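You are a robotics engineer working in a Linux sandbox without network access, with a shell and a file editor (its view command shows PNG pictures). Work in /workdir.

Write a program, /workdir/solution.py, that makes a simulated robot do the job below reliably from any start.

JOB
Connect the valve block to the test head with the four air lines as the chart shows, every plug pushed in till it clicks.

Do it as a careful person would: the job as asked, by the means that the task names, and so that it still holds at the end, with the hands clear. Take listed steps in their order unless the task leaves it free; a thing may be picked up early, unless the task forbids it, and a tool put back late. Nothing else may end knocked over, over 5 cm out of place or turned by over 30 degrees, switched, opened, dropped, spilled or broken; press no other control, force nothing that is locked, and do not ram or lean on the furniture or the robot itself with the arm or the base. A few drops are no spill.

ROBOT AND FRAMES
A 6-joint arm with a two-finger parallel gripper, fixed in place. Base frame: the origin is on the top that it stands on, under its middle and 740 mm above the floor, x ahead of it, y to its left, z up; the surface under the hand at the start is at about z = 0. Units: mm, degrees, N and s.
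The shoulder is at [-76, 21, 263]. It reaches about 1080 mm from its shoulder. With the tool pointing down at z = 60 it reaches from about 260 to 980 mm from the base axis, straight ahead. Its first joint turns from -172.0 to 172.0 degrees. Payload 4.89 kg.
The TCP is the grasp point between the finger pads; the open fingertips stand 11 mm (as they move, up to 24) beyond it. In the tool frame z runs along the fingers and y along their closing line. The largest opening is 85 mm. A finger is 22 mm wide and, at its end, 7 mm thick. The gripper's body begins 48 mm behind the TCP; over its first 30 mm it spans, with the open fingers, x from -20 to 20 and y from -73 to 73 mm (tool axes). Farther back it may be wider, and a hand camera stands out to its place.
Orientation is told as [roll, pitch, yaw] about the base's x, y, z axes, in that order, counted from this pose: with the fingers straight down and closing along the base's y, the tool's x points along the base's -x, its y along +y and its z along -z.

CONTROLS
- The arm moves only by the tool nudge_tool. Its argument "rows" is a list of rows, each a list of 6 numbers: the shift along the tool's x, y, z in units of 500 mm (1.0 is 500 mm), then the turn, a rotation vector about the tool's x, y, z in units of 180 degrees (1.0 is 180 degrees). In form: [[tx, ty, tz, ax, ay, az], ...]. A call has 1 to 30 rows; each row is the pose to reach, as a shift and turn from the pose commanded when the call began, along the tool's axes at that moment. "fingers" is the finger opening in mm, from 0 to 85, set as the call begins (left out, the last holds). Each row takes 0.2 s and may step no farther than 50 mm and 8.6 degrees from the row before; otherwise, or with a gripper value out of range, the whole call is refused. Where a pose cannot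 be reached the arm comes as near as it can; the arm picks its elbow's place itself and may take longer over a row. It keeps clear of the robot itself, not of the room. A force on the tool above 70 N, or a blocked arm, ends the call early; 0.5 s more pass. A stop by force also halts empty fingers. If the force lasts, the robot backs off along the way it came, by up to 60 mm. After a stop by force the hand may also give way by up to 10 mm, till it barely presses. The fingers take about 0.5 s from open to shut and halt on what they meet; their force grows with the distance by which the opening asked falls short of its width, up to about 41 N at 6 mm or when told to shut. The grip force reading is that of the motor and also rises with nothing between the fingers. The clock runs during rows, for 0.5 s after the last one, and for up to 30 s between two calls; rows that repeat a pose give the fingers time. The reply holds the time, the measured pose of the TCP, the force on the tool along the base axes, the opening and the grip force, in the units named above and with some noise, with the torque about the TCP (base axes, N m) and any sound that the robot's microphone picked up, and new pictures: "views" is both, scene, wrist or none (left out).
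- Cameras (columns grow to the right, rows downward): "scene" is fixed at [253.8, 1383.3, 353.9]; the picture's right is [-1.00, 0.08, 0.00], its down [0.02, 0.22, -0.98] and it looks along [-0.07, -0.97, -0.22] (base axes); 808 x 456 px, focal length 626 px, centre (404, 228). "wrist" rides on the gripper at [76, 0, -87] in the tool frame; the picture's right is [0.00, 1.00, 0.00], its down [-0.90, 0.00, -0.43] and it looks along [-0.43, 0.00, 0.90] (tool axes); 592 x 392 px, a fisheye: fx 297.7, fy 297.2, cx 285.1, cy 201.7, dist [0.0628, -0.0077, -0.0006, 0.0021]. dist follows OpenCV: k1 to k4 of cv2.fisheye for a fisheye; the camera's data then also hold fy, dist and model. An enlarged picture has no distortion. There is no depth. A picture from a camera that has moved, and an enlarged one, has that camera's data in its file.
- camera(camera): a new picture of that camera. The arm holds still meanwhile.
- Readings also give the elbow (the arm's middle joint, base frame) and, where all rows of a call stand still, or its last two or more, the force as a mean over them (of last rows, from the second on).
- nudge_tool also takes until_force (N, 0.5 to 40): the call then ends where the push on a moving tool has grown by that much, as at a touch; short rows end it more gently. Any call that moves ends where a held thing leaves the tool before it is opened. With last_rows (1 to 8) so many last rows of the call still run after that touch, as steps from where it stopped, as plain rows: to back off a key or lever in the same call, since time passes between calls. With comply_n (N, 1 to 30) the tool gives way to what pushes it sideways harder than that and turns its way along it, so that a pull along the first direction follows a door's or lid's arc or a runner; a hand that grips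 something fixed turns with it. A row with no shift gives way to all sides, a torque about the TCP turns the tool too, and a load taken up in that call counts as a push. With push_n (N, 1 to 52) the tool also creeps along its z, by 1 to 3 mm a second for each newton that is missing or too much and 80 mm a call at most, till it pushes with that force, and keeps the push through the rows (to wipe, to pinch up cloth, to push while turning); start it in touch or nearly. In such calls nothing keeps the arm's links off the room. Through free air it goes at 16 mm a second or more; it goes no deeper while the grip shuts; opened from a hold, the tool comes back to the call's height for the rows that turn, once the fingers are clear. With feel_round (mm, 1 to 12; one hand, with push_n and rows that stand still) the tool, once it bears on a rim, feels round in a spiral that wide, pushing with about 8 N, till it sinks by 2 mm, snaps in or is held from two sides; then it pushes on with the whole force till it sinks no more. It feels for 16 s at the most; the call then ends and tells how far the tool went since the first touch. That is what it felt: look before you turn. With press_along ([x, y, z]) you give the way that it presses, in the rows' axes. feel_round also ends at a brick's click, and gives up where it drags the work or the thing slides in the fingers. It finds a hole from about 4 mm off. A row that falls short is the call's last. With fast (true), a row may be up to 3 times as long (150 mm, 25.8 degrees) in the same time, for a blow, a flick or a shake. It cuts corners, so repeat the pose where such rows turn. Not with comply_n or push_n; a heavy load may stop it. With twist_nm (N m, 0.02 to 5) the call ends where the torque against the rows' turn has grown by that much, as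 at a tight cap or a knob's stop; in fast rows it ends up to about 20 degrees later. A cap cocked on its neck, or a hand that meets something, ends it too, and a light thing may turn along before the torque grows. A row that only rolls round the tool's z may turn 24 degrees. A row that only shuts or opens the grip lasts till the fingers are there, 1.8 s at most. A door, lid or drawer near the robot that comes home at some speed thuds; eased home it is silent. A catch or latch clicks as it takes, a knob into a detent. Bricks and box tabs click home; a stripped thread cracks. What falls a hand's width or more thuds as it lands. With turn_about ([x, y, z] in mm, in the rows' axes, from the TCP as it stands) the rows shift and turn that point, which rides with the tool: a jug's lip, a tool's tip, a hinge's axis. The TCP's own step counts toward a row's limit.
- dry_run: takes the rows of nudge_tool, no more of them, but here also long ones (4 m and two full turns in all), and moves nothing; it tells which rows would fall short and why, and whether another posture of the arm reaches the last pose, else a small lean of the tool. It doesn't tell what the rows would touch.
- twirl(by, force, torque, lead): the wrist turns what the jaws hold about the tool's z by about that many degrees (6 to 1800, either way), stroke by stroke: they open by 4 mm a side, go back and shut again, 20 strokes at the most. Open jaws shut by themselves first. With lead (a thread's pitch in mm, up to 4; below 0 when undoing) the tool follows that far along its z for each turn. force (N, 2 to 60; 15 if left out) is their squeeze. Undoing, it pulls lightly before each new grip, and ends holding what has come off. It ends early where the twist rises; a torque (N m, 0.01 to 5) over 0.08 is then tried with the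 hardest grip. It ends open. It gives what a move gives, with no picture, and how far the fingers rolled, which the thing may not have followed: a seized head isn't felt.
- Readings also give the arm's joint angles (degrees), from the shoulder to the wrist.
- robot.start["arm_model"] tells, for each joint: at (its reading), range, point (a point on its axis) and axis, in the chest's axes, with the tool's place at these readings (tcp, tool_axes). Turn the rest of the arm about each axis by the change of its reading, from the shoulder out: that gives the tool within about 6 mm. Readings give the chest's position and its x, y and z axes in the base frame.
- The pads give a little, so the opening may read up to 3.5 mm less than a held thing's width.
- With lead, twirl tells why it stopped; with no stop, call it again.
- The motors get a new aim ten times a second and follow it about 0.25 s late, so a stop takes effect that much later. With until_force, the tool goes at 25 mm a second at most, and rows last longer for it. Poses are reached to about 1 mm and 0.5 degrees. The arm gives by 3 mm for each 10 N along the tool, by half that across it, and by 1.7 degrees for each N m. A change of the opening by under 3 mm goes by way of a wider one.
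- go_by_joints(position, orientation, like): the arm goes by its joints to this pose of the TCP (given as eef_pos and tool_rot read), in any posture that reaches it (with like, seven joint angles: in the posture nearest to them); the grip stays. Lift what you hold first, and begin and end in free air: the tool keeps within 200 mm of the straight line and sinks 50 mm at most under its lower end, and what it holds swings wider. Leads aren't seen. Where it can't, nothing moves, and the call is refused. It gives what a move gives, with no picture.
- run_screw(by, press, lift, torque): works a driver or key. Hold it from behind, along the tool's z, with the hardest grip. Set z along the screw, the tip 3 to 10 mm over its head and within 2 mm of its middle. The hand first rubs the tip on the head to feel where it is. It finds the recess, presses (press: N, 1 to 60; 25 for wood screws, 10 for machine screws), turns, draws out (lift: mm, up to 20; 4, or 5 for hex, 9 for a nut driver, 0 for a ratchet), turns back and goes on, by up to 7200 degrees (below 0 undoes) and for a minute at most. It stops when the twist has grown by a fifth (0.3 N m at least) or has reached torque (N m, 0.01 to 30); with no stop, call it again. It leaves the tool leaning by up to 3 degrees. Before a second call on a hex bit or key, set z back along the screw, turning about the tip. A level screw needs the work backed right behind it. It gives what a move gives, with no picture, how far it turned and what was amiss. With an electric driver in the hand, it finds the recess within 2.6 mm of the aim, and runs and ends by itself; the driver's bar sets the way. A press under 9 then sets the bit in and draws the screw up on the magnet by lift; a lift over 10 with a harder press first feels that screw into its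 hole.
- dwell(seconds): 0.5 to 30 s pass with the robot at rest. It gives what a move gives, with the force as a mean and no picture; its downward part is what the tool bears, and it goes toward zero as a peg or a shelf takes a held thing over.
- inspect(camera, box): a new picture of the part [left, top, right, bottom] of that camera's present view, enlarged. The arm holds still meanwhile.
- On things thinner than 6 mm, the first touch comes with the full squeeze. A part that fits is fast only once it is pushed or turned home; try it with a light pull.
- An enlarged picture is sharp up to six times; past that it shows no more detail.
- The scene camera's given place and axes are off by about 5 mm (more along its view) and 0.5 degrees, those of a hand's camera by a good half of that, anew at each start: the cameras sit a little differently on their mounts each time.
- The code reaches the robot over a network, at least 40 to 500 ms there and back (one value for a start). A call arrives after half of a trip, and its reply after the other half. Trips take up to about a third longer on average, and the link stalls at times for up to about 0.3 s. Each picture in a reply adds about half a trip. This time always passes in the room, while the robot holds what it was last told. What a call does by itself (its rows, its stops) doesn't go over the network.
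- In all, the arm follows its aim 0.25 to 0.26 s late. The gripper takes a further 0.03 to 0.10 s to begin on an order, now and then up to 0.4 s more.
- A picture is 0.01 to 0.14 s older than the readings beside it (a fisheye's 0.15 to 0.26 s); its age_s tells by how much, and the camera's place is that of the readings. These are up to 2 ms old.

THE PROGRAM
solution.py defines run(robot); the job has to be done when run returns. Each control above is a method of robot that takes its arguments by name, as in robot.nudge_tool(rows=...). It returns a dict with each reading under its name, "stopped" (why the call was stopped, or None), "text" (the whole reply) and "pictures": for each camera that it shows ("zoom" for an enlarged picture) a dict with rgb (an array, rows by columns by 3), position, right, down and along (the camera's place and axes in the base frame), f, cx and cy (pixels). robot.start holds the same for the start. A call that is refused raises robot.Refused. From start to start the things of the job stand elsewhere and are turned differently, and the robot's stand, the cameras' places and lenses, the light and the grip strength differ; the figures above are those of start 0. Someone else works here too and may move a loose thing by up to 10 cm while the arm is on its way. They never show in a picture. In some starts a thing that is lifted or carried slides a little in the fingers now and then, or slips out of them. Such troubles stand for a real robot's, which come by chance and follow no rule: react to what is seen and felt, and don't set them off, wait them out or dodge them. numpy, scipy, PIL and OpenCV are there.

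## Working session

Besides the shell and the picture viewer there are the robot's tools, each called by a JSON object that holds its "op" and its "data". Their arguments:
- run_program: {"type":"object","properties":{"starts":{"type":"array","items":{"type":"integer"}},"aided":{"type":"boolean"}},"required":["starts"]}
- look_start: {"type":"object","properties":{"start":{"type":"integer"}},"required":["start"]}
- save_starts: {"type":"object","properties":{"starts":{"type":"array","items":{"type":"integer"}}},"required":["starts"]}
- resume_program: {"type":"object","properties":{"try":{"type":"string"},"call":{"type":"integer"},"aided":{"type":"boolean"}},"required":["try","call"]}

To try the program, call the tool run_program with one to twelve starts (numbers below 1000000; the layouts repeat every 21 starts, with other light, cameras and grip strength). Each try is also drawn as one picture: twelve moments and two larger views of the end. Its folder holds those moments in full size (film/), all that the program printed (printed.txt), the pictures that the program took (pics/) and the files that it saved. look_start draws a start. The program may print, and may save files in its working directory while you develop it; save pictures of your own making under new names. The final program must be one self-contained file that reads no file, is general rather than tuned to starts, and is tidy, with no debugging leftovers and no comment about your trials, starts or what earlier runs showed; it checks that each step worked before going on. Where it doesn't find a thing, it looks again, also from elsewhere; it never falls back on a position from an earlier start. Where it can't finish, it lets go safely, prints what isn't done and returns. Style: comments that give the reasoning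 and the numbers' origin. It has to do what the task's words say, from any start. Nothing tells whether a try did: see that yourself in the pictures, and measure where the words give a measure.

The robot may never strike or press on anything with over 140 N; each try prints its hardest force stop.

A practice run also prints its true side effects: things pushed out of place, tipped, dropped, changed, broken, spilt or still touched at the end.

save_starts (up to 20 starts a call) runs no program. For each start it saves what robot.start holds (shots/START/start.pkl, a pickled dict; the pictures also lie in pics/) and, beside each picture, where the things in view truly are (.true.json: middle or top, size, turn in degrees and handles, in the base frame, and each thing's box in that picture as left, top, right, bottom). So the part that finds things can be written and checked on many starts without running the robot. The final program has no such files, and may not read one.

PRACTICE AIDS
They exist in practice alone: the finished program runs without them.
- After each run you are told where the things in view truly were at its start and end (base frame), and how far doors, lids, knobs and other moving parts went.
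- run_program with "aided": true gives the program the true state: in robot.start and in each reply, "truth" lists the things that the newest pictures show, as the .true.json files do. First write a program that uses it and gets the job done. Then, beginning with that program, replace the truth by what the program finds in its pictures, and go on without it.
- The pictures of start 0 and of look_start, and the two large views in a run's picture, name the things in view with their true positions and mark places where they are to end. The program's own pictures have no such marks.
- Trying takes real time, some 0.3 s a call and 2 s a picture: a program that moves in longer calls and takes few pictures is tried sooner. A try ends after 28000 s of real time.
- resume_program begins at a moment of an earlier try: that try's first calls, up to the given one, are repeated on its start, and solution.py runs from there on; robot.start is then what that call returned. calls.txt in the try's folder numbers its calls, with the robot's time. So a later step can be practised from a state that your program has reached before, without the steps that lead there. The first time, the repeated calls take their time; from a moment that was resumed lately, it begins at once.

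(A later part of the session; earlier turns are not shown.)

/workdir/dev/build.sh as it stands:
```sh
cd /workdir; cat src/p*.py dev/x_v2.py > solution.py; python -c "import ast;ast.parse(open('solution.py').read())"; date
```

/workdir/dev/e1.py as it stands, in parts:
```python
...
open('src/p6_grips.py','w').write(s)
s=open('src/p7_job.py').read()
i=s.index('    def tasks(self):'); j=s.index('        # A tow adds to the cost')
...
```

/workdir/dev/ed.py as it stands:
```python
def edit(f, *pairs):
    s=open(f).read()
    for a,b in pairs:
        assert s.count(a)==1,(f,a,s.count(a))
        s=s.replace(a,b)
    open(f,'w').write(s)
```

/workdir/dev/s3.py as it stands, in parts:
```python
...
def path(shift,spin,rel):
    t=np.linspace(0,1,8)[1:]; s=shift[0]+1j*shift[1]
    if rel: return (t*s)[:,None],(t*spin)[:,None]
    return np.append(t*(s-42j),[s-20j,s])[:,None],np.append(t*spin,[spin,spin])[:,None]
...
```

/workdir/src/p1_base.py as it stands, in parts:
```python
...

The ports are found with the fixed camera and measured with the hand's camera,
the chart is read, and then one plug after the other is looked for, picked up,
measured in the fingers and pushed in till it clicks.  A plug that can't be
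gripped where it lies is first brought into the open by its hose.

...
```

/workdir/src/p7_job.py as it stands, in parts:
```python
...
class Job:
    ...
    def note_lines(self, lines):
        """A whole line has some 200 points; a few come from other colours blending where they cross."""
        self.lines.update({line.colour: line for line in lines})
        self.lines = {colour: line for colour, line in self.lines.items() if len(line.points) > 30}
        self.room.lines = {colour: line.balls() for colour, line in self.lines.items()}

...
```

```bash
cd /workdir && cat src/p4_chart.py src/p5_lines.py
```

```text
# ---------------------------------------------------------------- the chart

def bars_in(view):
    """For each colour the ends (left, right as seen upright) of its bar on the chart:
    a straight band with a dark box at either end."""
    image = balanced(view.rgb)
    grey, bars = image.mean(2), {}
    for colour, strength in colourfulness(image).items():
        labels, _ = ndimage.label(strength > 0.17)
        for k, box in enumerate(ndimage.find_objects(labels)):
            pixels = np.argwhere(labels[box] == k + 1)[:, ::-1] + (box[1].start, box[0].start)
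            if len(pixels) < 150:
                continue
            middle = pixels.mean(0)
            variance, axes = np.linalg.eigh(np.cov((pixels - middle).T))
            width, length = np.sqrt(12 * variance)
            along = axes[:, 1] * np.sign(axes[:, 1] @ view.axes[:2] @ np.cross(view.axes[2], Z))
            ends = middle + 0.5 * length * np.array([-along, along])
            beyond = middle + 0.52 * length * np.array([-along, along])
            side = np.array([-along[1], along[0]]) * 1.1 * width
            paper = sample(grey, middle + 0.4 * length * along + np.array([side, -side])).min()
            filled = len(pixels) / (width * length)
            if 8 < length / width < 30 and filled > 0.85 and sample(grey, beyond).max() < 0.65 * paper:
                bars[colour] = ends
    return bars


# The chart's print, measured from pictures: bars 226 mm long and 52 mm apart on a
# board that leans back to 62 degrees, a number left of each bar and a word right of it.
BAR_LENGTH, ROW_PITCH, LOWEST_ROW, CHART_SLOPE = 226.0, 52.0, 36.0, 62.0
CHART_BOX = np.array([[-195, 237, -15, 305, -220, 0]], float)
LABEL_Z = 62.0  # of the labels over the ports


def place_chart(view, bars):
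    """The chart's origin and axes (right, up, out) and its colours from the bottom up;
    None if the bars don't make a chart."""
    order = sorted(bars, key=lambda colour: view.rays(bars[colour].mean(0))[2])
    seen = np.array([bars[colour] for colour in order])
    model = np.array([[(side * BAR_LENGTH / 2, LOWEST_ROW + row * ROW_PITCH, 0) for side in (-1, 1)]
                      for row in range(4)])

    def frame(x):
        return np.array([x[0], x[1], 0]), turn(Z, x[2]) @ turn(X, x[3])

    def misfit(x):
        origin, axes = frame(x)
        return np.append(view.project(origin + model @ axes.T) - seen, x[3] - CHART_SLOPE)

    left, right = view.on_plane(seen[0], 35.0)
    fit = least_squares(misfit, [*(left + right)[:2] / 2, heading_of(right - left), CHART_SLOPE])
    origin, axes = frame(fit.x)
    return (origin, axes, order) if np.abs(fit.fun[:-1]).max() * view.pixel_size(origin) < 6 else None


def likeness(chart_view, middle, axes, half_width, label_views, port):
    """How well the print at `middle` on the chart matches the label over this port."""
    best = -1.0
    place = np.array([PORT_X[port], 0, LABEL_Z])
    for view in label_views:
        if view.inside(view.project(place), 25):
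            label = view.patch(place, X, Z, (18.5, 8.5), 0.4)[0].min(2)
            for scale in np.arange(2.2, 3.1, 0.1):  # the chart's print is so much larger
                half = (min(half_width / scale, 16.4), 5.6)
                print_ = chart_view.patch(middle, axes[:, 0], axes[:, 1], np.multiply(half, scale), 0.4 * scale)
                best = max(best, cv2.matchTemplate(label, print_[0].min(2), cv2.TM_CCOEFF_NORMED).max())
    return best


def match_chart(view, chart, label_views):
    """For each colour its two ports (valve, head), or None if the reading is in doubt.
    The chart is compared with the blocks' own labels, which are in the same type."""
    origin, axes, order = chart
    ports = []
    for x, half_width, block in ((-137.5, 21, range(4)), (159.0, 41, range(4, 8))):
        score = np.array([[likeness(view, origin + axes @ (x, LOWEST_ROW + row * ROW_PITCH, 0), axes,
                                    half_width, label_views, port) for port in block] for row in range(4)])
        rows, picks = linear_sum_assignment(-score)
        # A line may hang over one label; three clear matches settle the fourth.
        if np.sum((score[rows, picks] > 0.8) & (score.argmax(1) == picks)) < 3:
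            return None
        ports.append([block[k] for k in picks])
    return dict(zip(order, zip(*ports)))


def read_chart(arm, room, label_views):
    """The chart stands left of the blocks and behind them; it is looked for there
    first, then farther round."""
    for place, target in (((-40, -200, 330), (-220, 160, 130)), ((-80, -240, 380), (-260, 140, 130)),
                          ((0, -240, 380), (-100, 200, 130)), ((100, -240, 400), (150, 250, 130))):
        heading = heading_of(np.subtract(target, place))
        wide = room.look_from(room.around(np.array(place)), target, (heading, heading - 15, heading + 15))
        bars = {} if wide is None else bars_in(wide)
        if len(bars) < 4:
            continue
        ends = np.concatenate(list(bars.values()))
        view = arm.view(arm.zoom("wrist", arm.picture, ends, 0.55 * np.ptp(ends[:, 0]), 50))
        bars = bars_in(view)
        chart = place_chart(view, bars) if len(bars) == 4 else None
        wiring = None if chart is None else match_chart(view, chart, label_views)
        if wiring is not None:
            room.chart = (chart[0], chart[1], CHART_BOX)
            return wiring
    raise Trouble("the chart can't be read")


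# ---------------------------------------------------------------- finding the lines

# A line, measured from pictures: a 7 mm hose with a plug at each end.  Along a plug's
# axis, from the middle of its coloured body: steel ferrule, body, steel stem.
HOSE_RADIUS, FERRULE_RADIUS, BODY_RADIUS, STEM_RADIUS = 3.5, 5.0, 7.0, 3.2
FERRULE_END, BODY_HALF, STEM_END = -21.0, 13.0, 26.0
LINE_LENGTH = 545.0  # between the middles of the two bodies
# Parts of the blocks in the lines' colours (rings, jaws, supply hose; plate, buttons; brass).
LOOKALIKES = {
    "blue": np.array([[x - 11, x + 11, -1, 1, PORT_Z - 11, PORT_Z + 11] for x in PORT_X]
                     + [[342, 426, 6, 56, 128, 168], [45, 75, 55, 100, 0, 50]], float),
    "red": np.array([[220, 362, 3, 57, 73, 88], [-8, 128, 17, 29, 95, 100]], float),
    "yellow": np.array([[-64, -22, 15, 41, 29, 53], [275, 309, 13, 48, 161, 180], [268, 314, 8, 52, 118, 138]], float),
    "green": np.zeros((0, 6))}
CHART_BARS = np.array([[-125, 125, LOWEST_ROW - 18, LOWEST_ROW + 3 * ROW_PITCH + 18, -1, 1]])


def ray_depth(origin, rays, boxes):
    """How far each ray runs before it meets one of the boxes."""
    depth = np.full(rays.shape[:-1], np.inf, np.float32)
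    inverse = (1 / np.where(np.abs(rays) < 1e-6, 1e-6, rays)).astype(np.float32)
    for box in boxes:
        a, b = ((side - origin).astype(np.float32) * inverse for side in (box[::2], box[1::2]))
        near, far = np.minimum(a, b).max(-1), np.maximum(a, b).min(-1)
        depth = np.where((near < far) & (near > 0), np.minimum(depth, near), depth)
    return depth


class Sight:
    """A view of the hand's camera, sorted into the four colours."""

    def __init__(self, view, room, pose, gap):
        self.view = view
        origin, axes, box = room.chart
        self.cover, self.ridge, self.miss, self.radius = {}, {}, {}, {}
        strength = colourfulness(cv2.GaussianBlur(balanced(view.rgb), (0, 0), 0.6))
        for colour, value in strength.items():
            strong = value[value > 0.2]
            full = np.clip(np.median(strong), 0.3, 0.6) if len(strong) > 30 else 0.4
            self.cover[colour] = np.clip(value / full, 0, 1)
            inside = ndimage.distance_transform_edt(self.cover[colour] > 0.5)
            smooth = cv2.GaussianBlur(inside, (0, 0), 0.8)
            ridge = (inside > 0) & (smooth > ndimage.maximum_filter(smooth, 3) - 0.3)
            rays = view.rays(np.argwhere(ridge)[:, ::-1])
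            ridge[ridge] = np.isinf(np.minimum(ray_depth(view.pos, rays, LOOKALIKES[colour]),
                                               ray_depth((view.pos - origin) @ axes, rays @ axes, CHART_BARS)))
            self.ridge[colour] = np.argwhere(ridge)[:, ::-1].astype(float)
            self.radius[colour] = ndimage.maximum_filter(inside, 3)[ridge] - 0.5
            self.miss[colour] = ndimage.distance_transform_edt(~ridge) if ridge.any() else inside + 99
        self.coloured = sum(self.cover.values())
        # How far the camera sees before the hand or a fixed thing is in the way.
        columns, rows = np.meshgrid(*(np.arange(1, n, 4) for n in view.size))
        rays, arm, (p, R) = view.rays(np.dstack([columns, rows])), room.arm, pose
        parts = [ray_depth(view.pos, rays, BLOCKS),
                 ray_depth(arm.to_base(view.pos), rays @ arm.axes.T, STAND),
                 ray_depth((view.pos - p) @ R, rays @ R, hand_boxes(gap)[:9] + (-3, 3) * 3),
                 ray_depth((view.pos - origin) @ axes, rays @ axes, box)]
        depth = np.minimum(np.min(parts, 0), 5000)
        self.depth = cv2.resize(depth, tuple(view.size), interpolation=cv2.INTER_NEAREST)

    def sees(self, points, pixels):
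        return self.view.inside(pixels, 2) & (norm(points - self.view.pos) < sample(self.depth, pixels, 0) + 12)


def cloud(sights, colour, room):
    """Points on the middle of a line, with its radius there.

    Each pixel on the middle of a band of this colour is followed along its ray to the
    height where the other views have such a band too.  Where the views can't tell,
    the line is taken to lie on the table."""
    heights = np.concatenate([np.arange(HOSE_RADIUS, 20, 1.5), np.arange(21, 185, 3.0), np.arange(-90, 0, 3.0)])
    found = []
    for sight in sights:
        view, pixels = sight.view, sight.ridge[colour]
        rays = view.rays(pixels)
        keep = np.flatnonzero(rays[:, 2] < -0.35)[::max(1, len(pixels) // 900)]
        pixels, rays, radius = pixels[keep], rays[keep], sight.radius[colour][keep]
        length = (heights - view.pos[2]) / rays[:, 2:]
        points = view.pos + rays[:, None] * length[..., None]
        cost = np.tile(0.35 * (heights > 8) + 0.35 * (heights > 15) + 0.7 * (heights < 0) + 0.004 * np.abs(heights),
                       (len(pixels), 1))
        cost[(length < 40) | ((heights < 0) & (from_edge(points) > 0))] = np.inf
        cost[length > sample(sight.depth, pixels, 0)[:, None] + 25] = np.inf
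        agree, deny = np.zeros(cost.shape), np.zeros(cost.shape)
        for other in sights:
            if other is not sight:
                at = other.view.project(points)
                miss = np.maximum(sample(other.miss[colour], at) - 0.4, 0) * other.view.pixel_size(points)
                covered = sample(other.coloured, at, 0) > 0.4
                seen = other.sees(points, at)
                cost += np.where(seen, np.minimum(miss, np.where(covered, 2.5, 6)), 2.5)
                agree += seen & (miss < 2.5)
                deny += seen & ~covered & (miss > 5)
        best = (np.arange(len(pixels)), cost.argmin(1))
        points = points[best]
        good = np.isfinite(cost[best]) & (deny[best] == 0) & ((agree[best] > 0) | (best[1] == 0))
        good &= (agree[best] > 0) | (from_edge(points) > -10)
        good &= (room.distance(points) > -3.0) & (norm(points - (150, -60, 0)) < 750)
        found.append(np.column_stack([points, radius * view.pixel_size(points), agree[best]])[good])
    return np.concatenate(found)


class Passing:
    """How rays pass an axis: how far beside it, and where along it."""

    def __init__(self, origins, rays, middle, axis):
        start = origins - middle
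        self.ahead, self.cos = start @ axis, rays @ axis
        self.sin = np.sqrt(np.maximum(1 - self.cos ** 2, 1e-4))
        self.along = (self.ahead - self.cos * (start * rays).sum(-1)) / self.sin ** 2
        self.beside = np.abs((start * (rays @ np.cross(axis, np.eye(3)))).sum(-1)) / self.sin

    def outside(self, rear, front, radius):
        """By how much (mm) each ray misses this round piece on the axis; below 0 for a hit."""
        bulge = np.abs(self.cos) * np.sqrt(np.maximum(radius ** 2 - self.beside ** 2, 0))
        beyond = (np.abs(self.along - (rear + front) / 2) - (front - rear) / 2) * self.sin - bulge
        return np.maximum(self.beside - radius, beyond)


def drawn_plug(origins, rays, middle, axis, blur):
    """How much of each ray's pixel the coloured parts of a plug and its hose would cover."""
    passing = Passing(origins, rays, middle, axis)
    hose, ferrule, body, stem = (0.5 - 0.5 * np.tanh(passing.outside(*part) / blur) for part in (
        (FERRULE_END - 15, FERRULE_END, HOSE_RADIUS), (FERRULE_END, -BODY_HALF, FERRULE_RADIUS),
        (-BODY_HALF, BODY_HALF, BODY_RADIUS), (BODY_HALF, STEM_END, STEM_RADIUS)))
    body = body * (1 - ferrule * (passing.ahead < -BODY_HALF)) * (1 - stem * (passing.ahead > BODY_HALF))
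    return np.maximum(body, hose * (1 - ferrule * (passing.ahead > FERRULE_END)))


@dataclasses.dataclass
class Plug:
    middle: np.ndarray  # of the body
    axis: np.ndarray  # toward the stem
    misfit: float = 0.0  # the share of its outline's area that the pictures contradict
    views: int = 0
    roll: float = 0.0  # about its axis, which only matters to a hand that holds it

    @property
    def frame(self):
        angles = [heading_of(self.axis), -pitch_of(self.axis), self.roll]
        return Rotation.from_euler("ZYX", angles, degrees=True).as_matrix()

    def balls(self):
        return np.array([[*(self.middle + at * self.axis), radius] for at, radius in (
            (-17, FERRULE_RADIUS), (-9, BODY_RADIUS), (-3, BODY_RADIUS), (3, BODY_RADIUS), (9, BODY_RADIUS),
            (17, STEM_RADIUS), (23, STEM_RADIUS))])

    def settled(self):
        """Pictures tell height and pitch to about 1 mm and 1 degree; a plug that is within
        a few of these of lying flat on the table does so."""
        if abs(self.middle[2] - BODY_RADIUS) > 3 or self.middle[1] < TABLE_FRONT:
            return self
        pitch = pitch_of(self.axis)
        axis = direction(heading_of(self.axis), pitch * (abs(pitch) > 3.5))
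        height = np.clip(self.middle[2], BODY_RADIUS, BODY_RADIUS + 25 * abs(axis[2]))
        return dataclasses.replace(self, middle=np.append(self.middle[:2], height), axis=axis)


def fit_plug(sights, colour, middle, axis):
    """The plug near this guess whose outline best fits all the views; None if unseen."""
    x = np.array([*middle, heading_of(axis), pitch_of(axis)])
    for soft in (1.5, 0.5):
        areas = []
        for sight in sights:
            view, size = sight.view, sight.view.pixel_size(x[:3])
            at = view.project(x[:3])
            ticks = np.arange(-24, 24.1, max(size, 1.2)) / size
            pixels = at + np.stack(np.meshgrid(ticks, ticks), -1).reshape(-1, 2)
            pixels = pixels[norm(pixels - at) * size < 24]
            cover = sample(sight.cover[colour], pixels)
            free = sight.sees(x[:3], pixels) & (sample(sight.coloured, pixels) - cover < 0.3)
            if free[norm(pixels - at) * size < 13].mean() > 0.5:
                rays = view.rays(pixels[free])
                areas.append((view.pos + 0 * rays, rays, cover[free], np.full(len(rays), np.hypot(1.2 * size, soft))))
        if not areas:
            return None
        (origins, rays, seen, blur), guess = map(np.concatenate, zip(*areas)), x

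        def drawn(x):
            return drawn_plug(origins, rays, x[:3], direction(*x[3:]), blur)

        # The weak pull toward the guess settles what a single view leaves open.
        x = least_squares(lambda x: np.append(drawn(x) - seen, (x - guess) * (0.02, 0.02, 0.1, 0.005, 0.03)), x,
                          x_scale=(1, 1, 1, 4, 4), loss="soft_l1", f_scale=0.3, max_nfev=12, ftol=2e-3).x
    model = drawn(x)
    return Plug(x[:3], direction(*x[3:]), np.sum(np.abs(model - seen) > 0.5) / max(model.sum(), 1), len(areas))


def clusters(points, link):
    """The indices of each group of points that hang together by links this long."""
    if not len(points):
        return []
    pairs = cKDTree(points).query_pairs(link, output_type="ndarray")
    graph = coo_matrix((np.ones(len(pairs)), pairs.T), (len(points),) * 2)
    count, labels = connected_components(graph, directed=False)
    return [np.flatnonzero(labels == k) for k in range(count)]


def thinned(points, step):
    """The points averaged in cells of this size."""
    _, cell = np.unique(np.round(points / step), axis=0, return_inverse=True)
    return np.column_stack([np.bincount(cell.ravel(), c) for c in points.T]) / np.bincount(cell.ravel())[:, None]


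class Line:
    """One line as some views show it: points along it and its plugs."""

    def __init__(self, sights, colour, room, near=None):
        self.colour, self.points, self.plugs = colour, np.zeros((0, 3)), []
        found = cloud(sights, colour, room)
        # Chance matches are specks, while a line is long; crossings and ferrules leave gaps.
        for link, least in ((9.0, 2.5), (45.0, 40.0)):
            points = found[:, :3]
            keep = [k for k in clusters(points, link) if len(k) > 3 and norm(np.ptp(points[k], axis=0)) > least]
            if not keep:
                return
            found = found[np.concatenate(keep)]
        self.points = thinned(found[:, :3], 3.0)
        thick = found[found[:, 3] > 5.0, :3]
        for k in sorted(clusters(thick, 12.0), key=len, reverse=True)[:5]:
            middle = np.median(thick[k], 0)
            d = norm(self.points - middle)
            hose = self.points[(d > 18) & (d < 42)]
            if len(k) < 3 or (near is not None and norm(middle - near) > 130):
                continue
            if not len(hose) or any(norm(middle - plug.middle) < 22 for plug in self.plugs):
                continue
            # Its own hose may also pass by the plug: try each piece as the one that enters it.
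            fits = [fit_plug(sights, colour, middle, unit(middle - hose[j].mean(0))) for j in clusters(hose, 12.0)[:3]]
            fits = [plug for plug in fits if plug is not None and plug.misfit < 0.25 and plug.views > 1]
            fits = [plug for plug in fits if all(norm(plug.middle - other.middle) > 12 for other in self.plugs)]
            self.plugs += sorted(fits, key=lambda plug: plug.misfit)[:1]
        self.plugs = [plug.settled() for plug in sorted(self.plugs, key=lambda plug: plug.misfit)[:2]]

    def balls(self, but=None):
        """The line as balls (x, y, z, radius); `but` leaves out a plug and the hose just behind it."""
        points = self.points
        for plug in self.plugs:
            local = (points - plug.middle) @ plug.frame
            aside = norm(local[:, 1:] * (1, 0.35)) > 8 - 0.2 * np.minimum(local[:, 0] - FERRULE_END, 0)
            points = points[aside | (local[:, 0] < (-45 if plug is but else FERRULE_END)) | (local[:, 0] > STEM_END)]
        hose = np.column_stack([points, np.full(len(points), HOSE_RADIUS)])
        return np.concatenate([hose] + [plug.balls() for plug in self.plugs if plug is not but])

    def course(self, start, end=None):
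        """Points every 10 mm along the line, from `start` at one of its ends to the other.
        Where that end isn't known, the hose is taken to run straight on out of sight."""
        points = np.vstack([start, self.points] + ([] if end is None else [end]))
        d = norm(points[:, None] - points)
        # Gaps are bridged, but at a price that makes the way keep to the hose.
        cost, previous = dijkstra(np.maximum(d, d * d / 14), indices=0, return_predecessors=True)
        length = np.zeros(len(points))
        for k in np.argsort(cost)[1:]:
            length[k] = length[previous[k]] + d[k, previous[k]]
        way = [len(points) - 1 if end is not None else np.where(length < LINE_LENGTH + 30, length, 0).argmax()]
        while way[-1]:
            way.append(previous[way[-1]])
        points, at = points[way[::-1]], length[way[::-1]]
        if end is None and at[-1] < LINE_LENGTH:
            onward = unit(points[-1] - points[np.searchsorted(at, at[-1] - 50)]) * (1, 1, points[-1, 2] < 0)
            points, at = np.vstack([points, points[-1] + (LINE_LENGTH - at[-1]) * onward]), np.append(at, LINE_LENGTH)
        return np.column_stack([np.interp(np.linspace(0, at[-1], 56), at, c) for c in points.T])

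    @functools.lru_cache(32)
    def lies_on(self, other):
        """The places where this line passes over the other one: there it is the higher."""
        if not len(self.points) or not len(other.points):
            return []
        gap = cKDTree(other.points[:, :2]).query(self.points[:, :2])[0]
        places = []
        for k in clusters(self.points[gap < 7], 15.0):
            mine = self.points[gap < 7][k]
            near = [line.points[norm(line.points[:, None, :2] - mine[:, :2]).min(1) < 14] for line in (self, other)]
            if near[0][:, 2].mean() > near[1][:, 2].mean() + 1.0:
                places.append(mine.mean(0))
        return places

    def piece(self, place):
        """The middle and direction of the hose near this place, as a Plug; None if it isn't plain."""
        for reach in (16, 14):
            points = self.points[norm(self.points - place) < reach]
            if len(points) < 5:
                return None
            place = points.mean(0)
        _, spread, axes = np.linalg.svd(points - place)
        if spread[1] > 0.45 * spread[0]:
            return None
        if place[2] < HOSE_RADIUS + 2.5 and abs(axes[0, 2]) < 0.25 and place[1] > TABLE_FRONT:
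            return Plug(np.append(place[:2], HOSE_RADIUS), direction(heading_of(axes[0])))
        return Plug(place, axes[0])


def slip_seen(view, colour, plug):
    """How far a held plug that points at the ports is from where it is thought to be, by
    its body's front edge; None if no such edge is near.  The picture shows the shift
    across its line of sight only: returns its size and direction."""
    front = plug.middle + BODY_HALF * plug.axis
    across = unit(np.cross(X, front - view.pos))
    # Look 4.5 mm to both sides of the stem, where the outline is 5.4 mm off the axis.
    edge = front + 5.4 * Z * np.sign(across[2])
    step = 0.25
    shifts = np.arange(-12, 12, step)
    points = edge + shifts[:, None, None] * across + np.outer((-4.5, -4, 4, 4.5), X)
    strength = sample(colourfulness(balanced(view.rgb))[colour], view.project(points)).mean(1)
    level = ndimage.minimum_filter1d(strength, 8).max()
    inside = np.flatnonzero(ndimage.minimum_filter1d(strength, 8) > 0.7 * level)[:1]
    beyond = [k for k in np.flatnonzero(strength < 0.4 * level) if level > 0.15 and k > inside[0]]
    return (shifts[beyond[0]] - step / 2, across) if beyond else None
```

```bash
cd /workdir && cat src/p6_grips.py; cat dev/x_v2.py
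```

```text
# ---------------------------------------------------------------- where to grip

# Depths of a stem's tip in its port: lined up in front of it, and pushed home.
LINED_UP, HOME = -22.0, STEM_END - BODY_HALF
CARRY_HEIGHT = 75.0  # of a carried plug: over the lines that are plugged in
PLUG_WIDTH, HOSE_WIDTH, RELEASE = 2 * BODY_RADIUS, 2 * HOSE_RADIUS, 26.0


def at_depth(port, depth, lift=0.0, roll=0.0):
    """A plug in line with the port, its tip this far inside it."""
    return Plug(PORTS[port] + (depth - STEM_END) * Y + lift * Z, Y, roll=roll)


def in_mouth(plug, port):
    """Whether the plug's stem sticks in this port, home or not."""
    off = plug.middle + STEM_END * plug.axis - PORTS[port]
    return norm(off[::2]) < 10 and off[1] > -2 and plug.axis[1] > 0.8


def hold(reverse, lean, depth=6.0, front=BODY_HALF - 3.0):
    """The hand's pose in the frame of a plug.

    The fingers lean toward the stem, which keeps the hand off the blocks.  Their
    lowest corner is `depth` under the axis (1 mm over the table) and their foremost
    one `front` ahead of the middle (3 mm off the block, once the plug is home).  With
    `reverse` the camera is over the stem rather than the hose; that takes a half turn
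    off the last joint."""
    sin, cos = np.sin(np.radians(lean)), np.cos(np.radians(lean))
    p = np.array([front - TIP * sin - HALF_PAD * cos, 0, TIP * cos + HALF_PAD * abs(sin) - depth])
    return p, hand(180, -lean) if reverse else hand(0, lean)


def holding(plug, grip):
    frame = plug.frame
    return plug.middle + frame @ grip[0], frame @ grip[1]


def backed_off(pose, by):
    return pose[0] - by * pose[1][:, 2], pose[1]


def raised(pose, by):
    return pose[0] + by * Z, pose[1]


def finger_room(pose, balls, width):
    """The best (room, opening, sideways shift) for putting the fingers round a thing of
    this width among these balls.  What lies between the fingers would be gripped too."""
    p, R = pose
    local = (balls[:, :3] - p) @ R
    near = norm(local[:, :2]) < np.maximum(50, 45 - local[:, 2])
    choices = []
    for play, shift in ((6, 0), (4, 0), (4, 2), (4, -2), (2.5, 0), (2.5, 1), (2.5, -1)):
        opening = width + 2 * play
        boxes = hand_boxes(opening)
        boxes[:6:2, 2] = -opening / 2
        room = np.min(box_distance(local[near] - shift * Y, boxes) - balls[near, 3], initial=12.0)
        choices.append((min(room, 2.0) + 0.25 * (play - abs(shift)), room, opening, shift))
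    return max(choices)[1:]


def flat(points):
    """Places on the table as complex numbers; what hangs off its front is folded out."""
    return points[..., 0] + 1j * (points[..., 1] + np.minimum(points[..., 2], 0))


def coil(course):
    """By how many degrees a line turns to the left in all; 0 if it is less than a U."""
    headings = np.degrees(np.unwrap(np.angle(np.diff(flat(course[::5])))))
    total = headings[-1] - headings[0]
    return total * (abs(total) > 130)


def against_blocks(points, before):
    """How deep places on the table (complex) have got into the blocks since they were at
    `before`, and the way out.  What was deep inside already lies on top of a block."""
    ways = np.array([-1, 1, -1j, 1j])
    sides = BLOCKS[[2, 6], :4] * (-1, 1, -1, 1) + HOSE_RADIUS
    out, earlier = ((p[..., None, None] * ways.conj()).real - sides for p in (points, before))
    side = earlier.argmax(-1)
    depth = -np.take_along_axis(out, side[..., None], -1)[..., 0] * ((out.max(-1) < 0) & (earlier.max(-1) > -15))
    return depth.sum(-1), (ways[side] * (depth > 0)).sum(-1)


def dragged(course, held, shifts, spins, tied, rest=0):
    """How a line moves if it is gripped at course[held] and shifted (complex) and turned,
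    step by step, and then left to itself for `rest` steps.  `shifts` and `spins` have a
    row for each step and a column for each move to be tried; the result has 15 points
    along the line for each of these.

    The hose is a springy rod that rubs on the table, except near the fingers, which lift
    it.  As measured on moved lines, its stiffness outweighs that friction over 140 mm,
    and slight bends stay.  It slides along the blocks.  Each step is the least sum of
    bending and rubbing, found by reweighted least squares; it is good to about 15 mm."""
    n, moves = 15, shifts.shape[1]
    at, link = np.linspace(0, len(course) - 1, n), LINE_LENGTH / (n - 1)
    start, pivot = np.interp(at, np.arange(len(course)), flat(course)), flat(course[held])
    lengths, pinned = np.abs(np.diff(start)), np.argsort(np.abs(at - held))[:2]
    # The unknowns are the first point's x and y and the links' headings.
    x = np.tile([start[0].real, start[0].imag, *np.unwrap(np.angle(np.diff(start)))], (moves, 1))
    bend = np.diff(np.eye(n + 1)[2:], axis=0)
    spring = 140.0 ** 3 / link ** 2 * bend.T @ bend
    weight = np.array([2.5] + [1] * (n - 2) + [2.5])  # plugs are heavier than hose
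    points, slid, bent = np.tile(start, (moves, 1)), np.full((moves, n), 8.0), np.full((moves, n - 2), 0.05)
    history = []
    for step in range(len(shifts) + rest):
        aims, fixed, rubbing, before = points.copy(), np.zeros(n, bool), weight, x
        fixed[-2:] = tied
        if step < len(shifts):
            fixed[pinned] = True
            aims[:, pinned] = (pivot + shifts[step, :, None]
                               + np.outer(np.exp(1j * np.radians(spins[step])), start[pinned] - pivot))
            rubbing = weight * np.where(np.abs(at - held) < 14, 0.02, 1)
        for _ in range(3):
            links = lengths * np.exp(1j * x[:, 2:])
            slopes = np.concatenate([np.broadcast_to([1, 1j], (moves, n, 2)),
                                     1j * links[:, None] * np.tri(n, n - 1, -1)], 2)
            weighed = slopes.conj().swapaxes(1, 2) * np.where(fixed, 30.0, rubbing / slid)[:, None]
            sticking = (bend.T * (9000 / link / bent)[:, None]) @ bend
            depth, way = against_blocks(points, aims)
            outward = (way.conj()[..., None] * slopes).real.swapaxes(1, 2)
            pull = ((weighed @ (aims - points)[..., None]).real - spring @ x[..., None]
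                    - sticking @ (x - before)[..., None] + 5 * outward @ depth[..., None])
            stiffness = (weighed @ slopes).real + spring + sticking + 5 * outward @ outward.swapaxes(1, 2)
            x = x + np.linalg.solve(stiffness, pull)[..., 0]
            points = np.cumsum(np.column_stack([x[:, :2] @ (1, 1j), lengths * np.exp(1j * x[:, 2:])]), 1)
            slid, bent = np.maximum(np.abs(points - aims), 0.7), np.maximum(np.abs((x - before) @ bend.T), 0.01)
        history.append(points)
    history = np.array(history)
    return np.stack([history.real, history.imag, np.full(history.shape, BODY_RADIUS)], -1)


def front_of(points, xs):
    """At each of these x, the y of the foremost of these points near it; inf where there is none."""
    points = points.reshape(-1, 3)
    return np.where(np.abs(xs[:, None] - points[:, 0]) < 22, points[:, 1], np.inf).min(1)


@dataclasses.dataclass
class Task:
    """One end of a line and the port that it has to go into."""
    line: Line
    port: int
    plug: Plug  # None if it isn't seen
    course: np.ndarray  # of the line, from this end
    tied: bool  # whether the other end is plugged in

    def spin(self, axis):
        """The turn that lines up a plug with this axis.  Where it is nearly a half turn,
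        it goes the way that leaves the line as a plain U."""
        usual = -30 if self.port < 4 else 30
        return usual + wrap(90 - heading_of(axis) - usual)

    def shut_in(self):
        """Whether this end lies on the blocks, behind them, or so close in front of them that
        plugs in the ports would cover it."""
        return -45 < self.course[0, 0] < 395 and self.course[0, 1] > -50

    def slipping(self):
        """Whether the line hangs off the table with nothing but friction to hold it."""
        return not self.tied and self.course[:, 2].min() < -20

    def wound(self):
        """Whether the line is loose and bent to a U.  It springs open at a touch then."""
        return not self.tied and coil(self.course) != 0

    def outcome(self):
        """The shapes that the line takes on its way into the port."""
        shift = flat(at_depth(self.port, HOME).middle) - flat(self.course[0])
        spin = self.spin(self.course[0] - self.course[3] if self.plug is None else self.plug.axis)
        t = np.linspace(0, 1, 8)[1:]  # it is carried to 42 mm short of home, and goes in from there
        shifts, spins = np.append(t * (shift - 42j), [shift - 20j, shift]), np.append(t, [1, 1]) * spin
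        return dragged(self.course, 0, shifts[:, None], spins[:, None], self.tied)[:, 0]


@dataclasses.dataclass
class Tow:
    """A way to bring a plug into the open."""
    thing: Plug  # what is gripped: a piece of hose, or the plug itself
    width: float
    balls: np.ndarray  # what lies round it
    lift: float
    shift: np.ndarray = None
    spin: float = 0.0
    score: float = 0.0  # 40 at best
    partial: bool = False  # whether a second tow will be needed


@dataclasses.dataclass
class Pick:
    """A way to pick something up and take it somewhere."""
    grip: tuple  # the hand's pose in the frame of what it holds
    pose: tuple  # of the hand, as it grips
    opening: float
    room: float  # between the fingers and other lines
    path: list = None  # of the hand from there on


class Planner:
    def __init__(self, room):
        self.room, self.arm = room, room.arm
        self.grips = [self.grips_for(port) for port in range(8)]

    def fits(self, port, grip, roll):
        """Whether hand and wrist stay clear of the blocks on the way into this port, even
        if a plug that slides in the fingers lets them go 4 mm too far."""
        p, R = holding(at_depth(port, HOME, roll=roll), grip)
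        body = hand_points(RELEASE)[hand_points(RELEASE)[:, 2] < -15]
        return (self.room.clearance(p, R, RELEASE) > 1 and self.room.distance(p + 4 * Y + body @ R.T).min() > 5
                and self.room.clearance(*backed_off((p, R), 45), RELEASE) > 5
                and all(self.room.clearance(*holding(at_depth(port, -30, lift, roll), grip), 14) > 5
                        for lift in (0, CARRY_HEIGHT - PORT_Z)))

    def grips_for(self, port):
        """(grip, roll) for this port, the most upright first: of either kind, the most
        upright one that fits and one that leans 10 degrees more."""
        found = []
        for reverse, lean, roll in sorted(itertools.product((False, True), range(18, 43, 4), (0, 12, -12, 24, -24)),
                                          key=lambda c: 6 * c[0] + c[1] + 0.5 * abs(c[2])):
            leans = [other for kind, other, _ in found if kind == reverse]
            wanted = not leans or (len(leans) == 1 and lean >= leans[0] + 10)
            if wanted and self.fits(port, hold(reverse, lean), roll):
                found.append((reverse, lean, roll))
        return [(hold(reverse, lean), roll) for reverse, lean, roll in found]

    def reach(self, thing, grip, balls, width, least):
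        """The pick of a plug or a piece of hose with this grip; None if the hand can't get
        there, or if the fingers would have less than `least` room."""
        pose = holding(thing, grip)
        if self.arm.solve(*pose) is None:
            return None
        room, opening, shift = finger_room(pose, balls, width)
        over = over_table(*pose, 14)
        if room < least or over < -1.5:
            return None
        pose = raised((pose[0] + shift * pose[1][:, 1], pose[1]), max(0.5 - over, 0))
        if any(self.room.clearance(*at, opening) < 1.5 for at in (pose, backed_off(pose, 20), backed_off(pose, 45))):
            return None
        return Pick(grip, pose, opening, room)

    def turnable(self, pick, end, spin):
        """Whether the joints let the hand go from the pick to the pose `end`, turning by `spin`."""
        return self.arm.joints_allow([pick.pose] + self.arm.route(raised(pick.pose, 25), end, 0, 0, spin))

    def carry(self, pick, colour, end, spin, lift):
        """The path that lifts what was picked and takes it to the hand's pose `end`."""
        p, R = pick.grip
        load = (np.array([[STEM_END, 0, 0], [0, 0, -BODY_RADIUS]]) - p) @ R
        for up in (raised(pick.pose, lift), raised(pick.pose, 25), backed_off(pick.pose, 35)):
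            if min(self.room.clearance(*pose, 14) for pose in spaced([pick.pose, up], 12.0, 8.0)[1:]) < 4:
                continue
            for path in self.room.ways(up, end, 14, spin, (colour, load)):
                return [up] + path
        return None

    def to_port(self, task, plug, balls, least, with_path=True):
        """The ways to pick this plug up and line it up with its port."""
        port, spin = task.port, task.spin(plug.axis)
        for grip, roll in self.grips[port]:
            lined_up = holding(at_depth(port, LINED_UP, roll=roll), grip)
            if in_mouth(plug, port):
                pick = self.reach(dataclasses.replace(plug, roll=roll), grip, balls, PLUG_WIDTH, least - 2)
                if pick is not None:
                    yield dataclasses.replace(pick, path=[(pick.pose[0] - 16 * Y, pick.pose[1]), lined_up])
                continue
            pick = self.reach(plug, grip, balls, PLUG_WIDTH, least)
            over = holding(at_depth(port, -30, CARRY_HEIGHT - PORT_Z, roll), grip)
            if pick is None or not self.turnable(pick, over, spin):
                continue
            if with_path:
                pick.path = self.carry(pick, task.line.colour, over, spin, max(CARRY_HEIGHT - plug.middle[2], 35))
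                if pick.path is None:
                    continue
                pick.path += [raised(lined_up, 12), lined_up]
            yield pick

    def tow_picks(self, tow, least):
        """The ways to grip what is to be towed.  A plug in a crowd can also be held by either
        end of its body, or by its upper half: then the fingers stay over the hoses beside it."""
        upright, is_plug = -pitch_of(tow.thing.axis), tow.width == PLUG_WIDTH
        depth = 6.0 if is_plug or tow.thing.middle[2] > 18 else 3.0
        choices = [(lean, depth, 8 * np.sin(np.radians(lean)), least)
                   for lean in dict.fromkeys((round(upright / 2), round(upright), 22, -22))]
        if is_plug:
            choices += [(0, 6.0, ahead, least) for ahead in (9, -9, 16, -16)]
            choices += [(0, 1.0, ahead, least - 2) for ahead in (0, 12, -12)]
        for (lean, depth, ahead, least), reverse in itertools.product(choices, (False, True)):
            grip = hold(reverse, lean, depth, HALF_PAD + ahead)
            pick = self.reach(tow.thing, grip, tow.balls, tow.width, least)
            if pick is not None:
                yield pick

    def to_drop(self, tow, picks, colour, with_path=True):
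        """Those of the picks with which the thing can be put down again, just over other lines."""
        place, heading = (tow.thing.middle + tow.shift) * (1, 1, 0), heading_of(tow.thing.axis) + tow.spin
        goal = Plug(place + 19 * Z, direction(heading))
        for pick in picks:
            down = holding(goal, pick.grip)
            over = raised(down, max(22, 0.6 * tow.lift))
            if (self.room.clearance(*down, RELEASE) < 8 or finger_room(down, self.room.balls(but=colour), 14)[0] < 0
                    or not self.turnable(pick, over, tow.spin)):
                continue
            path = self.carry(pick, colour, over, tow.spin, tow.lift) if with_path else []
            if path is not None:
                yield dataclasses.replace(pick, path=path + [down])

    def openness(self, places, others=()):
        """How far plugs at these places are from the nearest thing that hinders a grip:
        the hand's half width from the blocks, the table's edges, the ends of the arm's
        reach, other lines.  More than 40 mm is of no further use."""
        x, y = places[..., 0], places[..., 1]
        radius = norm((places - self.arm.from_base(self.arm.kinematics.shoulder))[..., :2])
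        d = [self.room.distance(places + 90 * Z) - 55, self.room.distance(places + 150 * Z) - 55,
             self.room.distance(places) - 25, from_edge(places) - 10,
             0.3 * np.abs(x - 175) - y - 40, radius - 290, 900 - radius]
        if len(others):
            d.append(cKDTree(others[:, :2]).query(places[..., :2])[0])
        return np.minimum(np.min(d, 0), 40)

    def tow_spots(self, task, least):
        """(place along the course, tow, picks) for the three spots nearest to the plug
        where the line can be gripped, and for the farthest one."""
        line, course, spots = task.line, task.course, []
        others, whole = self.room.balls(but=line.colour), line.balls()
        for k in (0, *range(5, 45, 2)) if task.tied else (0, *range(5, 52, 2), len(course) - 1):
            if 0 < k < len(course) - 1:
                thing, width = line.piece(course[k]), HOSE_WIDTH
                own = whole[norm(whole[:, :3] - course[k - 4:k + 5, None]).min(0) > 9]
            else:
                thing = next((plug for plug in line.plugs if norm(plug.middle - course[k]) < 1), None)
                width, own = PLUG_WIDTH, line.balls(but=thing)
            if thing is None or abs(pitch_of(thing.axis)) > 60 or (spots and k < spots[-1][0] + 4):
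                continue
            # An end that lies over the blocks or hangs off the table needs more lift.
            top = course[:k + 1 if task.tied else None, 2]
            lift = max(35 if top.min() > -5 else 100, top.max() + 30 - thing.middle[2])
            tow = Tow(thing, width, np.concatenate([others, own]), lift)
            picks = list(self.tow_picks(tow, least))
            if picks:
                spots.append((k, tow, picks))
        return spots[:3] + spots[3:][-1:]

    def tow_gain(self, task, tow, after, others):
        """The worth of each of these shapes that a tow may leave the line in."""
        if task.wound() and tow.width == PLUG_WIDTH:  # it is enough to draw its ends apart
            span = np.minimum(norm(after[:, -1] - after[:, 0]), 0.8 * LINE_LENGTH)
            return 0.5 * (span - norm(task.course[-1] - task.course[0]))
        # A free plug is best; a free piece of hose near it at least allows a better tow.
        return (self.openness(after, others) - np.append(0, 30 + 4 * np.arange(14))).max(1)

    def tow_risk(self, task, held, goals, shapes, others):
        """What may go wrong as task.course[held] is taken to each of the goals, in the
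        units of `tow_gain`; `shapes` are the line's on the way."""
        course, after = task.course, shapes[-1]
        # A line that falls off the table is lost.  The farther a part moves, the less
        # certain is where it ends.
        edge = from_edge(shapes[-3:]).min(0) - 10 - 0.25 * np.abs(flat(after) - flat(shapes[0]))
        risk = 0.2 * np.maximum(25 - edge, 0).sum(1)
        inside = self.room.distance(shapes[::2, :, :-2]) < -2  # a hose that is bent round a block may snag
        risk += 10 * (inside.any(0) & ~inside[0]).sum(1)
        if course[0, 1] < 0:  # a stem that is driven against a block's face sticks there
            tips = shapes[:, :, 0] + STEM_END * unit(shapes[:, :, 0] - shapes[:, :, 1])
            risk += 2 * np.maximum(-self.room.distance(tips + 10 * Z) - 5, 0).max(0)
        if not task.tied:  # the other plug has to be gripped too
            risk += 0.4 * np.maximum(self.openness(course[-1]) - self.openness(after[:, -1]), 0)
        if held > 8 and len(others):  # a plug that trails over the table catches on hoses
            risk += 3 * (cKDTree(others[:, :2]).query(shapes[1:, :, 0, :2])[0] < 15).sum(0)
        hanging = np.flatnonzero((course[:held + 1, 2] < -8) & (course[0, 2] < -30))
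        if len(hanging):  # only the length that is pulled in over the edge comes up
            risk += np.maximum(10 * held + 30 - norm(goals - course[hanging[-1]]), 0)
        return risk

    def tows(self, task, least, price):
        """(tow, pick) for moves that promise to leave the plug where it can be picked, the
        best first.  price(shapes) is taken off the score of a move with these shapes."""
        course, colour = task.course, task.line.colour
        others = self.room.balls(but=colour)
        moves = np.array([(length, heading, spin) for length in (0, 45, 80, 125, 180, 250, 320)
                          for heading in range(0, 360, 20 if length else 360) for spin in (0, -30, 30, -60, 60)][1:])
        options = []
        for k, tow, picks in self.tow_spots(task, least):
            shifts = np.array([length * direction(heading) for length, heading, _ in moves])
            goals = (tow.thing.middle + shifts) * (1, 1, 0) + BODY_RADIUS * Z
            foremost = np.clip(course[k, 1], TABLE_FRONT + 30, TABLE_FRONT + 70)
            fine = (self.openness(goals) > -10) & (goals[:, 1] > foremost)
            if task.tied:  # the plug and the bend behind it take up some of the length
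                fine &= norm(goals - course[-1] + 50 * Y) < LINE_LENGTH - 10 * k - 85
            if not fine.any():
                continue
            shifts, spins = shifts[fine], moves[fine, 2]
            t = np.linspace(0, 1, 8)[1:, None]
            shapes = dragged(course, k, t * (shifts @ (1, 1j, 0)), t * spins, task.tied, 2)
            score = self.tow_gain(task, tow, shapes[-1], others) - self.tow_risk(task, k, goals[fine], shapes, others)
            score -= 0.4 * k + 0.05 * norm(shifts) + 0.1 * np.abs(spins)  # small moves from near by are surer
            options += [(dataclasses.replace(tow, shift=shifts[j], spin=spins[j], score=score[j] - price(shapes[:, j])),
                         picks, shapes[-1, j]) for j in np.argsort(-score)[:25]]
        while options:
            tow, picks, after = options.pop(np.argmax([option[0].score for option in options]))
            plug = Plug(after[0], unit(after[0] - after[1]))
            if tow.partial or task.wound() or any(self.to_port(task, plug, others, 1.0, False)):
                for pick in itertools.islice(self.to_drop(tow, picks, colour, False), 1):
                    tow.after, tow.sure = after, not tow.partial  # DEV
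                    yield tow, pick
            else:
                options.append((dataclasses.replace(tow, score=tow.score - 25, partial=True), picks, after))


import pickle, time
LOG = []
_Job = dict(vars(Job))
_take = Arm.take


def P(v):
    return "(" + " ".join(f"{a:.0f}" for a in v) + ")"


def take(self, reply):
    _take(self, reply)
    for key in reply:
        if "leant" in key:
            print("     !!! t", round(reply["t"]), key, P(self.p), P(hand_angles(self.R)))
    self.calls = getattr(self, "calls", 0) + 1
    if getattr(self, "verbose", None) is not None:
        self.verbose.append((self.p, self.R, self.force, self.gap, reply.get("heard"), self.stopped))
    elif reply.get("heard") or self.stopped:
        print("     t", round(reply["t"]), "heard", reply.get("heard"), "stop", str(self.stopped)[:60], "F", P(self.force), "at", P(self.p), "gap", self.gap)


Arm.take = take


def survey(self):
    _Job["survey"](self)
    LOG.append(dict(kind="survey", t=self.arm.reply["t"], seated=set(self.seated), lines={c: (l.points, [(p.middle, p.axis) for p in l.plugs]) for c, l in self.lines.items()}))
    pickle.dump(LOG, open("log.pkl", "wb"))


def connect(self, task):
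    LOG.append(dict(kind="connect", colour=task.line.colour, port=task.port, course=task.course))
    t = self.arm.reply["t"]
    r = _Job["connect"](self, task)
    LOG[-1]["result"] = r
    if r is not None or self.arm.reply["t"] > t:
        print(f"  t{t:.0f} connect", task.line.colour, task.port, P(task.plug.middle), round(heading_of(task.plug.axis)), "->", r)
    return r


def tow(self, task):
    t = self.arm.reply["t"]
    r = _Job["tow"](self, task)
    print(f"  t{t:.0f} tow", task.line.colour, task.port, P(task.course[0]), "seen" if task.plug else "unseen", "->", r)
    return r


def dev_tow(self, task, tow):
    LOG.append(dict(kind="tow", colour=task.line.colour, course=task.course, at=tow.thing.middle, shift=tow.shift, spin=tow.spin, after=tow.after, tied=task.tied))
    print("     by", P(tow.thing.middle), "w", tow.width, "shift", P(tow.shift[:2]), tow.spin, "lift", round(tow.lift), "score", round(tow.score), tow.sure)


def grip(self, picks, width):
    seen = []
    def each():
        for p in picks:
            seen.append(p)
            yield p
    r = _Job["grip"](self, each(), width)
    if not r:
        print("     at", P(self.arm.p), end="")
        print("     grip ->", r, len(seen), [(round(hand_angles(p.grip[1])[1]), round(p.room, 1), p.opening) for p in seen[-1:]])
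    self.last_pick = r
    return r


def holds(self, width):
    r = _Job["holds"](self, width)
    if not r:
        print("     gap", self.arm.gap, "for", width)
    return r


def look_closely(self, *a):
    r = _Job["look_closely"](self, *a)
    if r is None:
        print("     close look failed", a[0], P(a[1].middle), "t", round(self.arm.reply["t"]))
    return r


def tip_in_hand(self, colour, plug, port):
    r = _Job["tip_in_hand"](self, colour, plug, port)
    self.slip = None if r is None else (self.arm.R @ (r - plug.middle - STEM_END * plug.axis)).round(1)[1:].tolist()
    if r is None:
        print("     no plug seen in hand t", round(self.arm.reply["t"]))
    return r


def push_in(self, port, tip, R):
    arm = self.arm
    arm.verbose = []
    r = _Job["push_in"](self, port, tip, R)
    log, arm.verbose = arm.verbose, None
    out = [f"[{' '.join(f'{a:.1f}' for a in p + Rr @ tip - PORTS[port])} F{-F[1]:.0f}{' ' + str(h) if h else ''}]" for p, Rr, F, g, h, st in log if (p + Rr @ tip)[1] > -2 or st or h]
    print("     lean", round(hand_angles(self.last_pick.grip[1])[1]), "room", round(self.last_pick.room, 1), "slip", self.slip, *out)
    return r


def tasks(self):
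    r = _Job["tasks"](self)
    LOG.append(dict(kind="costs", costs=[(t.line.colour, t.port, round(c)) for c, t in self.dev_costs]))
    return r


for f in (tasks, survey, connect, tow, dev_tow, grip, holds, look_closely, tip_in_hand, push_in):
    setattr(Job, f.__name__, f)
MOST_STEPS = 26
_print = print


def print(*a, **k):
    if not str(a[0]).startswith("the ") or "come out" in a[0]:
        _print(*a, **k)


_run = run


def run(robot):
    _prepare = Job.prepare
    def prepare(self):
        _prepare(self)
        print("bench", self.arm.origin.round(1), heading_of(self.arm.axes[:, 0]).round(2), self.arm.camera_error.round(2), {c[0]: tuple(map(int, p)) for c, p in self.wiring.items()})
        LOG.append(dict(kind="bench", origin=self.arm.origin, axes=self.arm.axes, err=self.arm.camera_error, chart=self.room.chart, wiring=self.wiring, start={k: v for k, v in robot.start.items() if k != "pictures"}))
    Job.prepare = prepare
    try:
        _run(robot)
    finally:
        pickle.dump(LOG, open("log.pkl", "wb"))
```

```bash
cd /workdir && python - <<'E'
import sys
sys.path.insert(0,'dev')
from ed import edit
edit('src/p7_job.py',('"""A whole line has some 200 points; a few come from other colours blending where they cross."""','"""A whole line has some 400 points; other colours that blend where they cross make up to 100."""'),('if len(line.points) > 30}','if len(line.points) > 100}'))
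edit('src/p1_base.py',("""The ports are found with the fixed camera and measured with the hand's camera,
the chart is read, and then one plug after the other is looked for, picked up,
measured in the fingers and pushed in till it clicks.  A plug that can't be
gripped where it lies is first brought into the open by its hose.""","""The ports are found and then measured from near by, the chart is read, and one
plug after the other is looked for, picked up, measured in the fingers and
pushed in till it clicks.  A plug that can't be gripped where it lies is first
brought into the open by its hose."""))
E
awk 'length>120{print FILENAME": "FNR}' src/*.py; cp -r src bak/src_v6; sh dev/build.sh
```

```text
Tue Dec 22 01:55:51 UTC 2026
```

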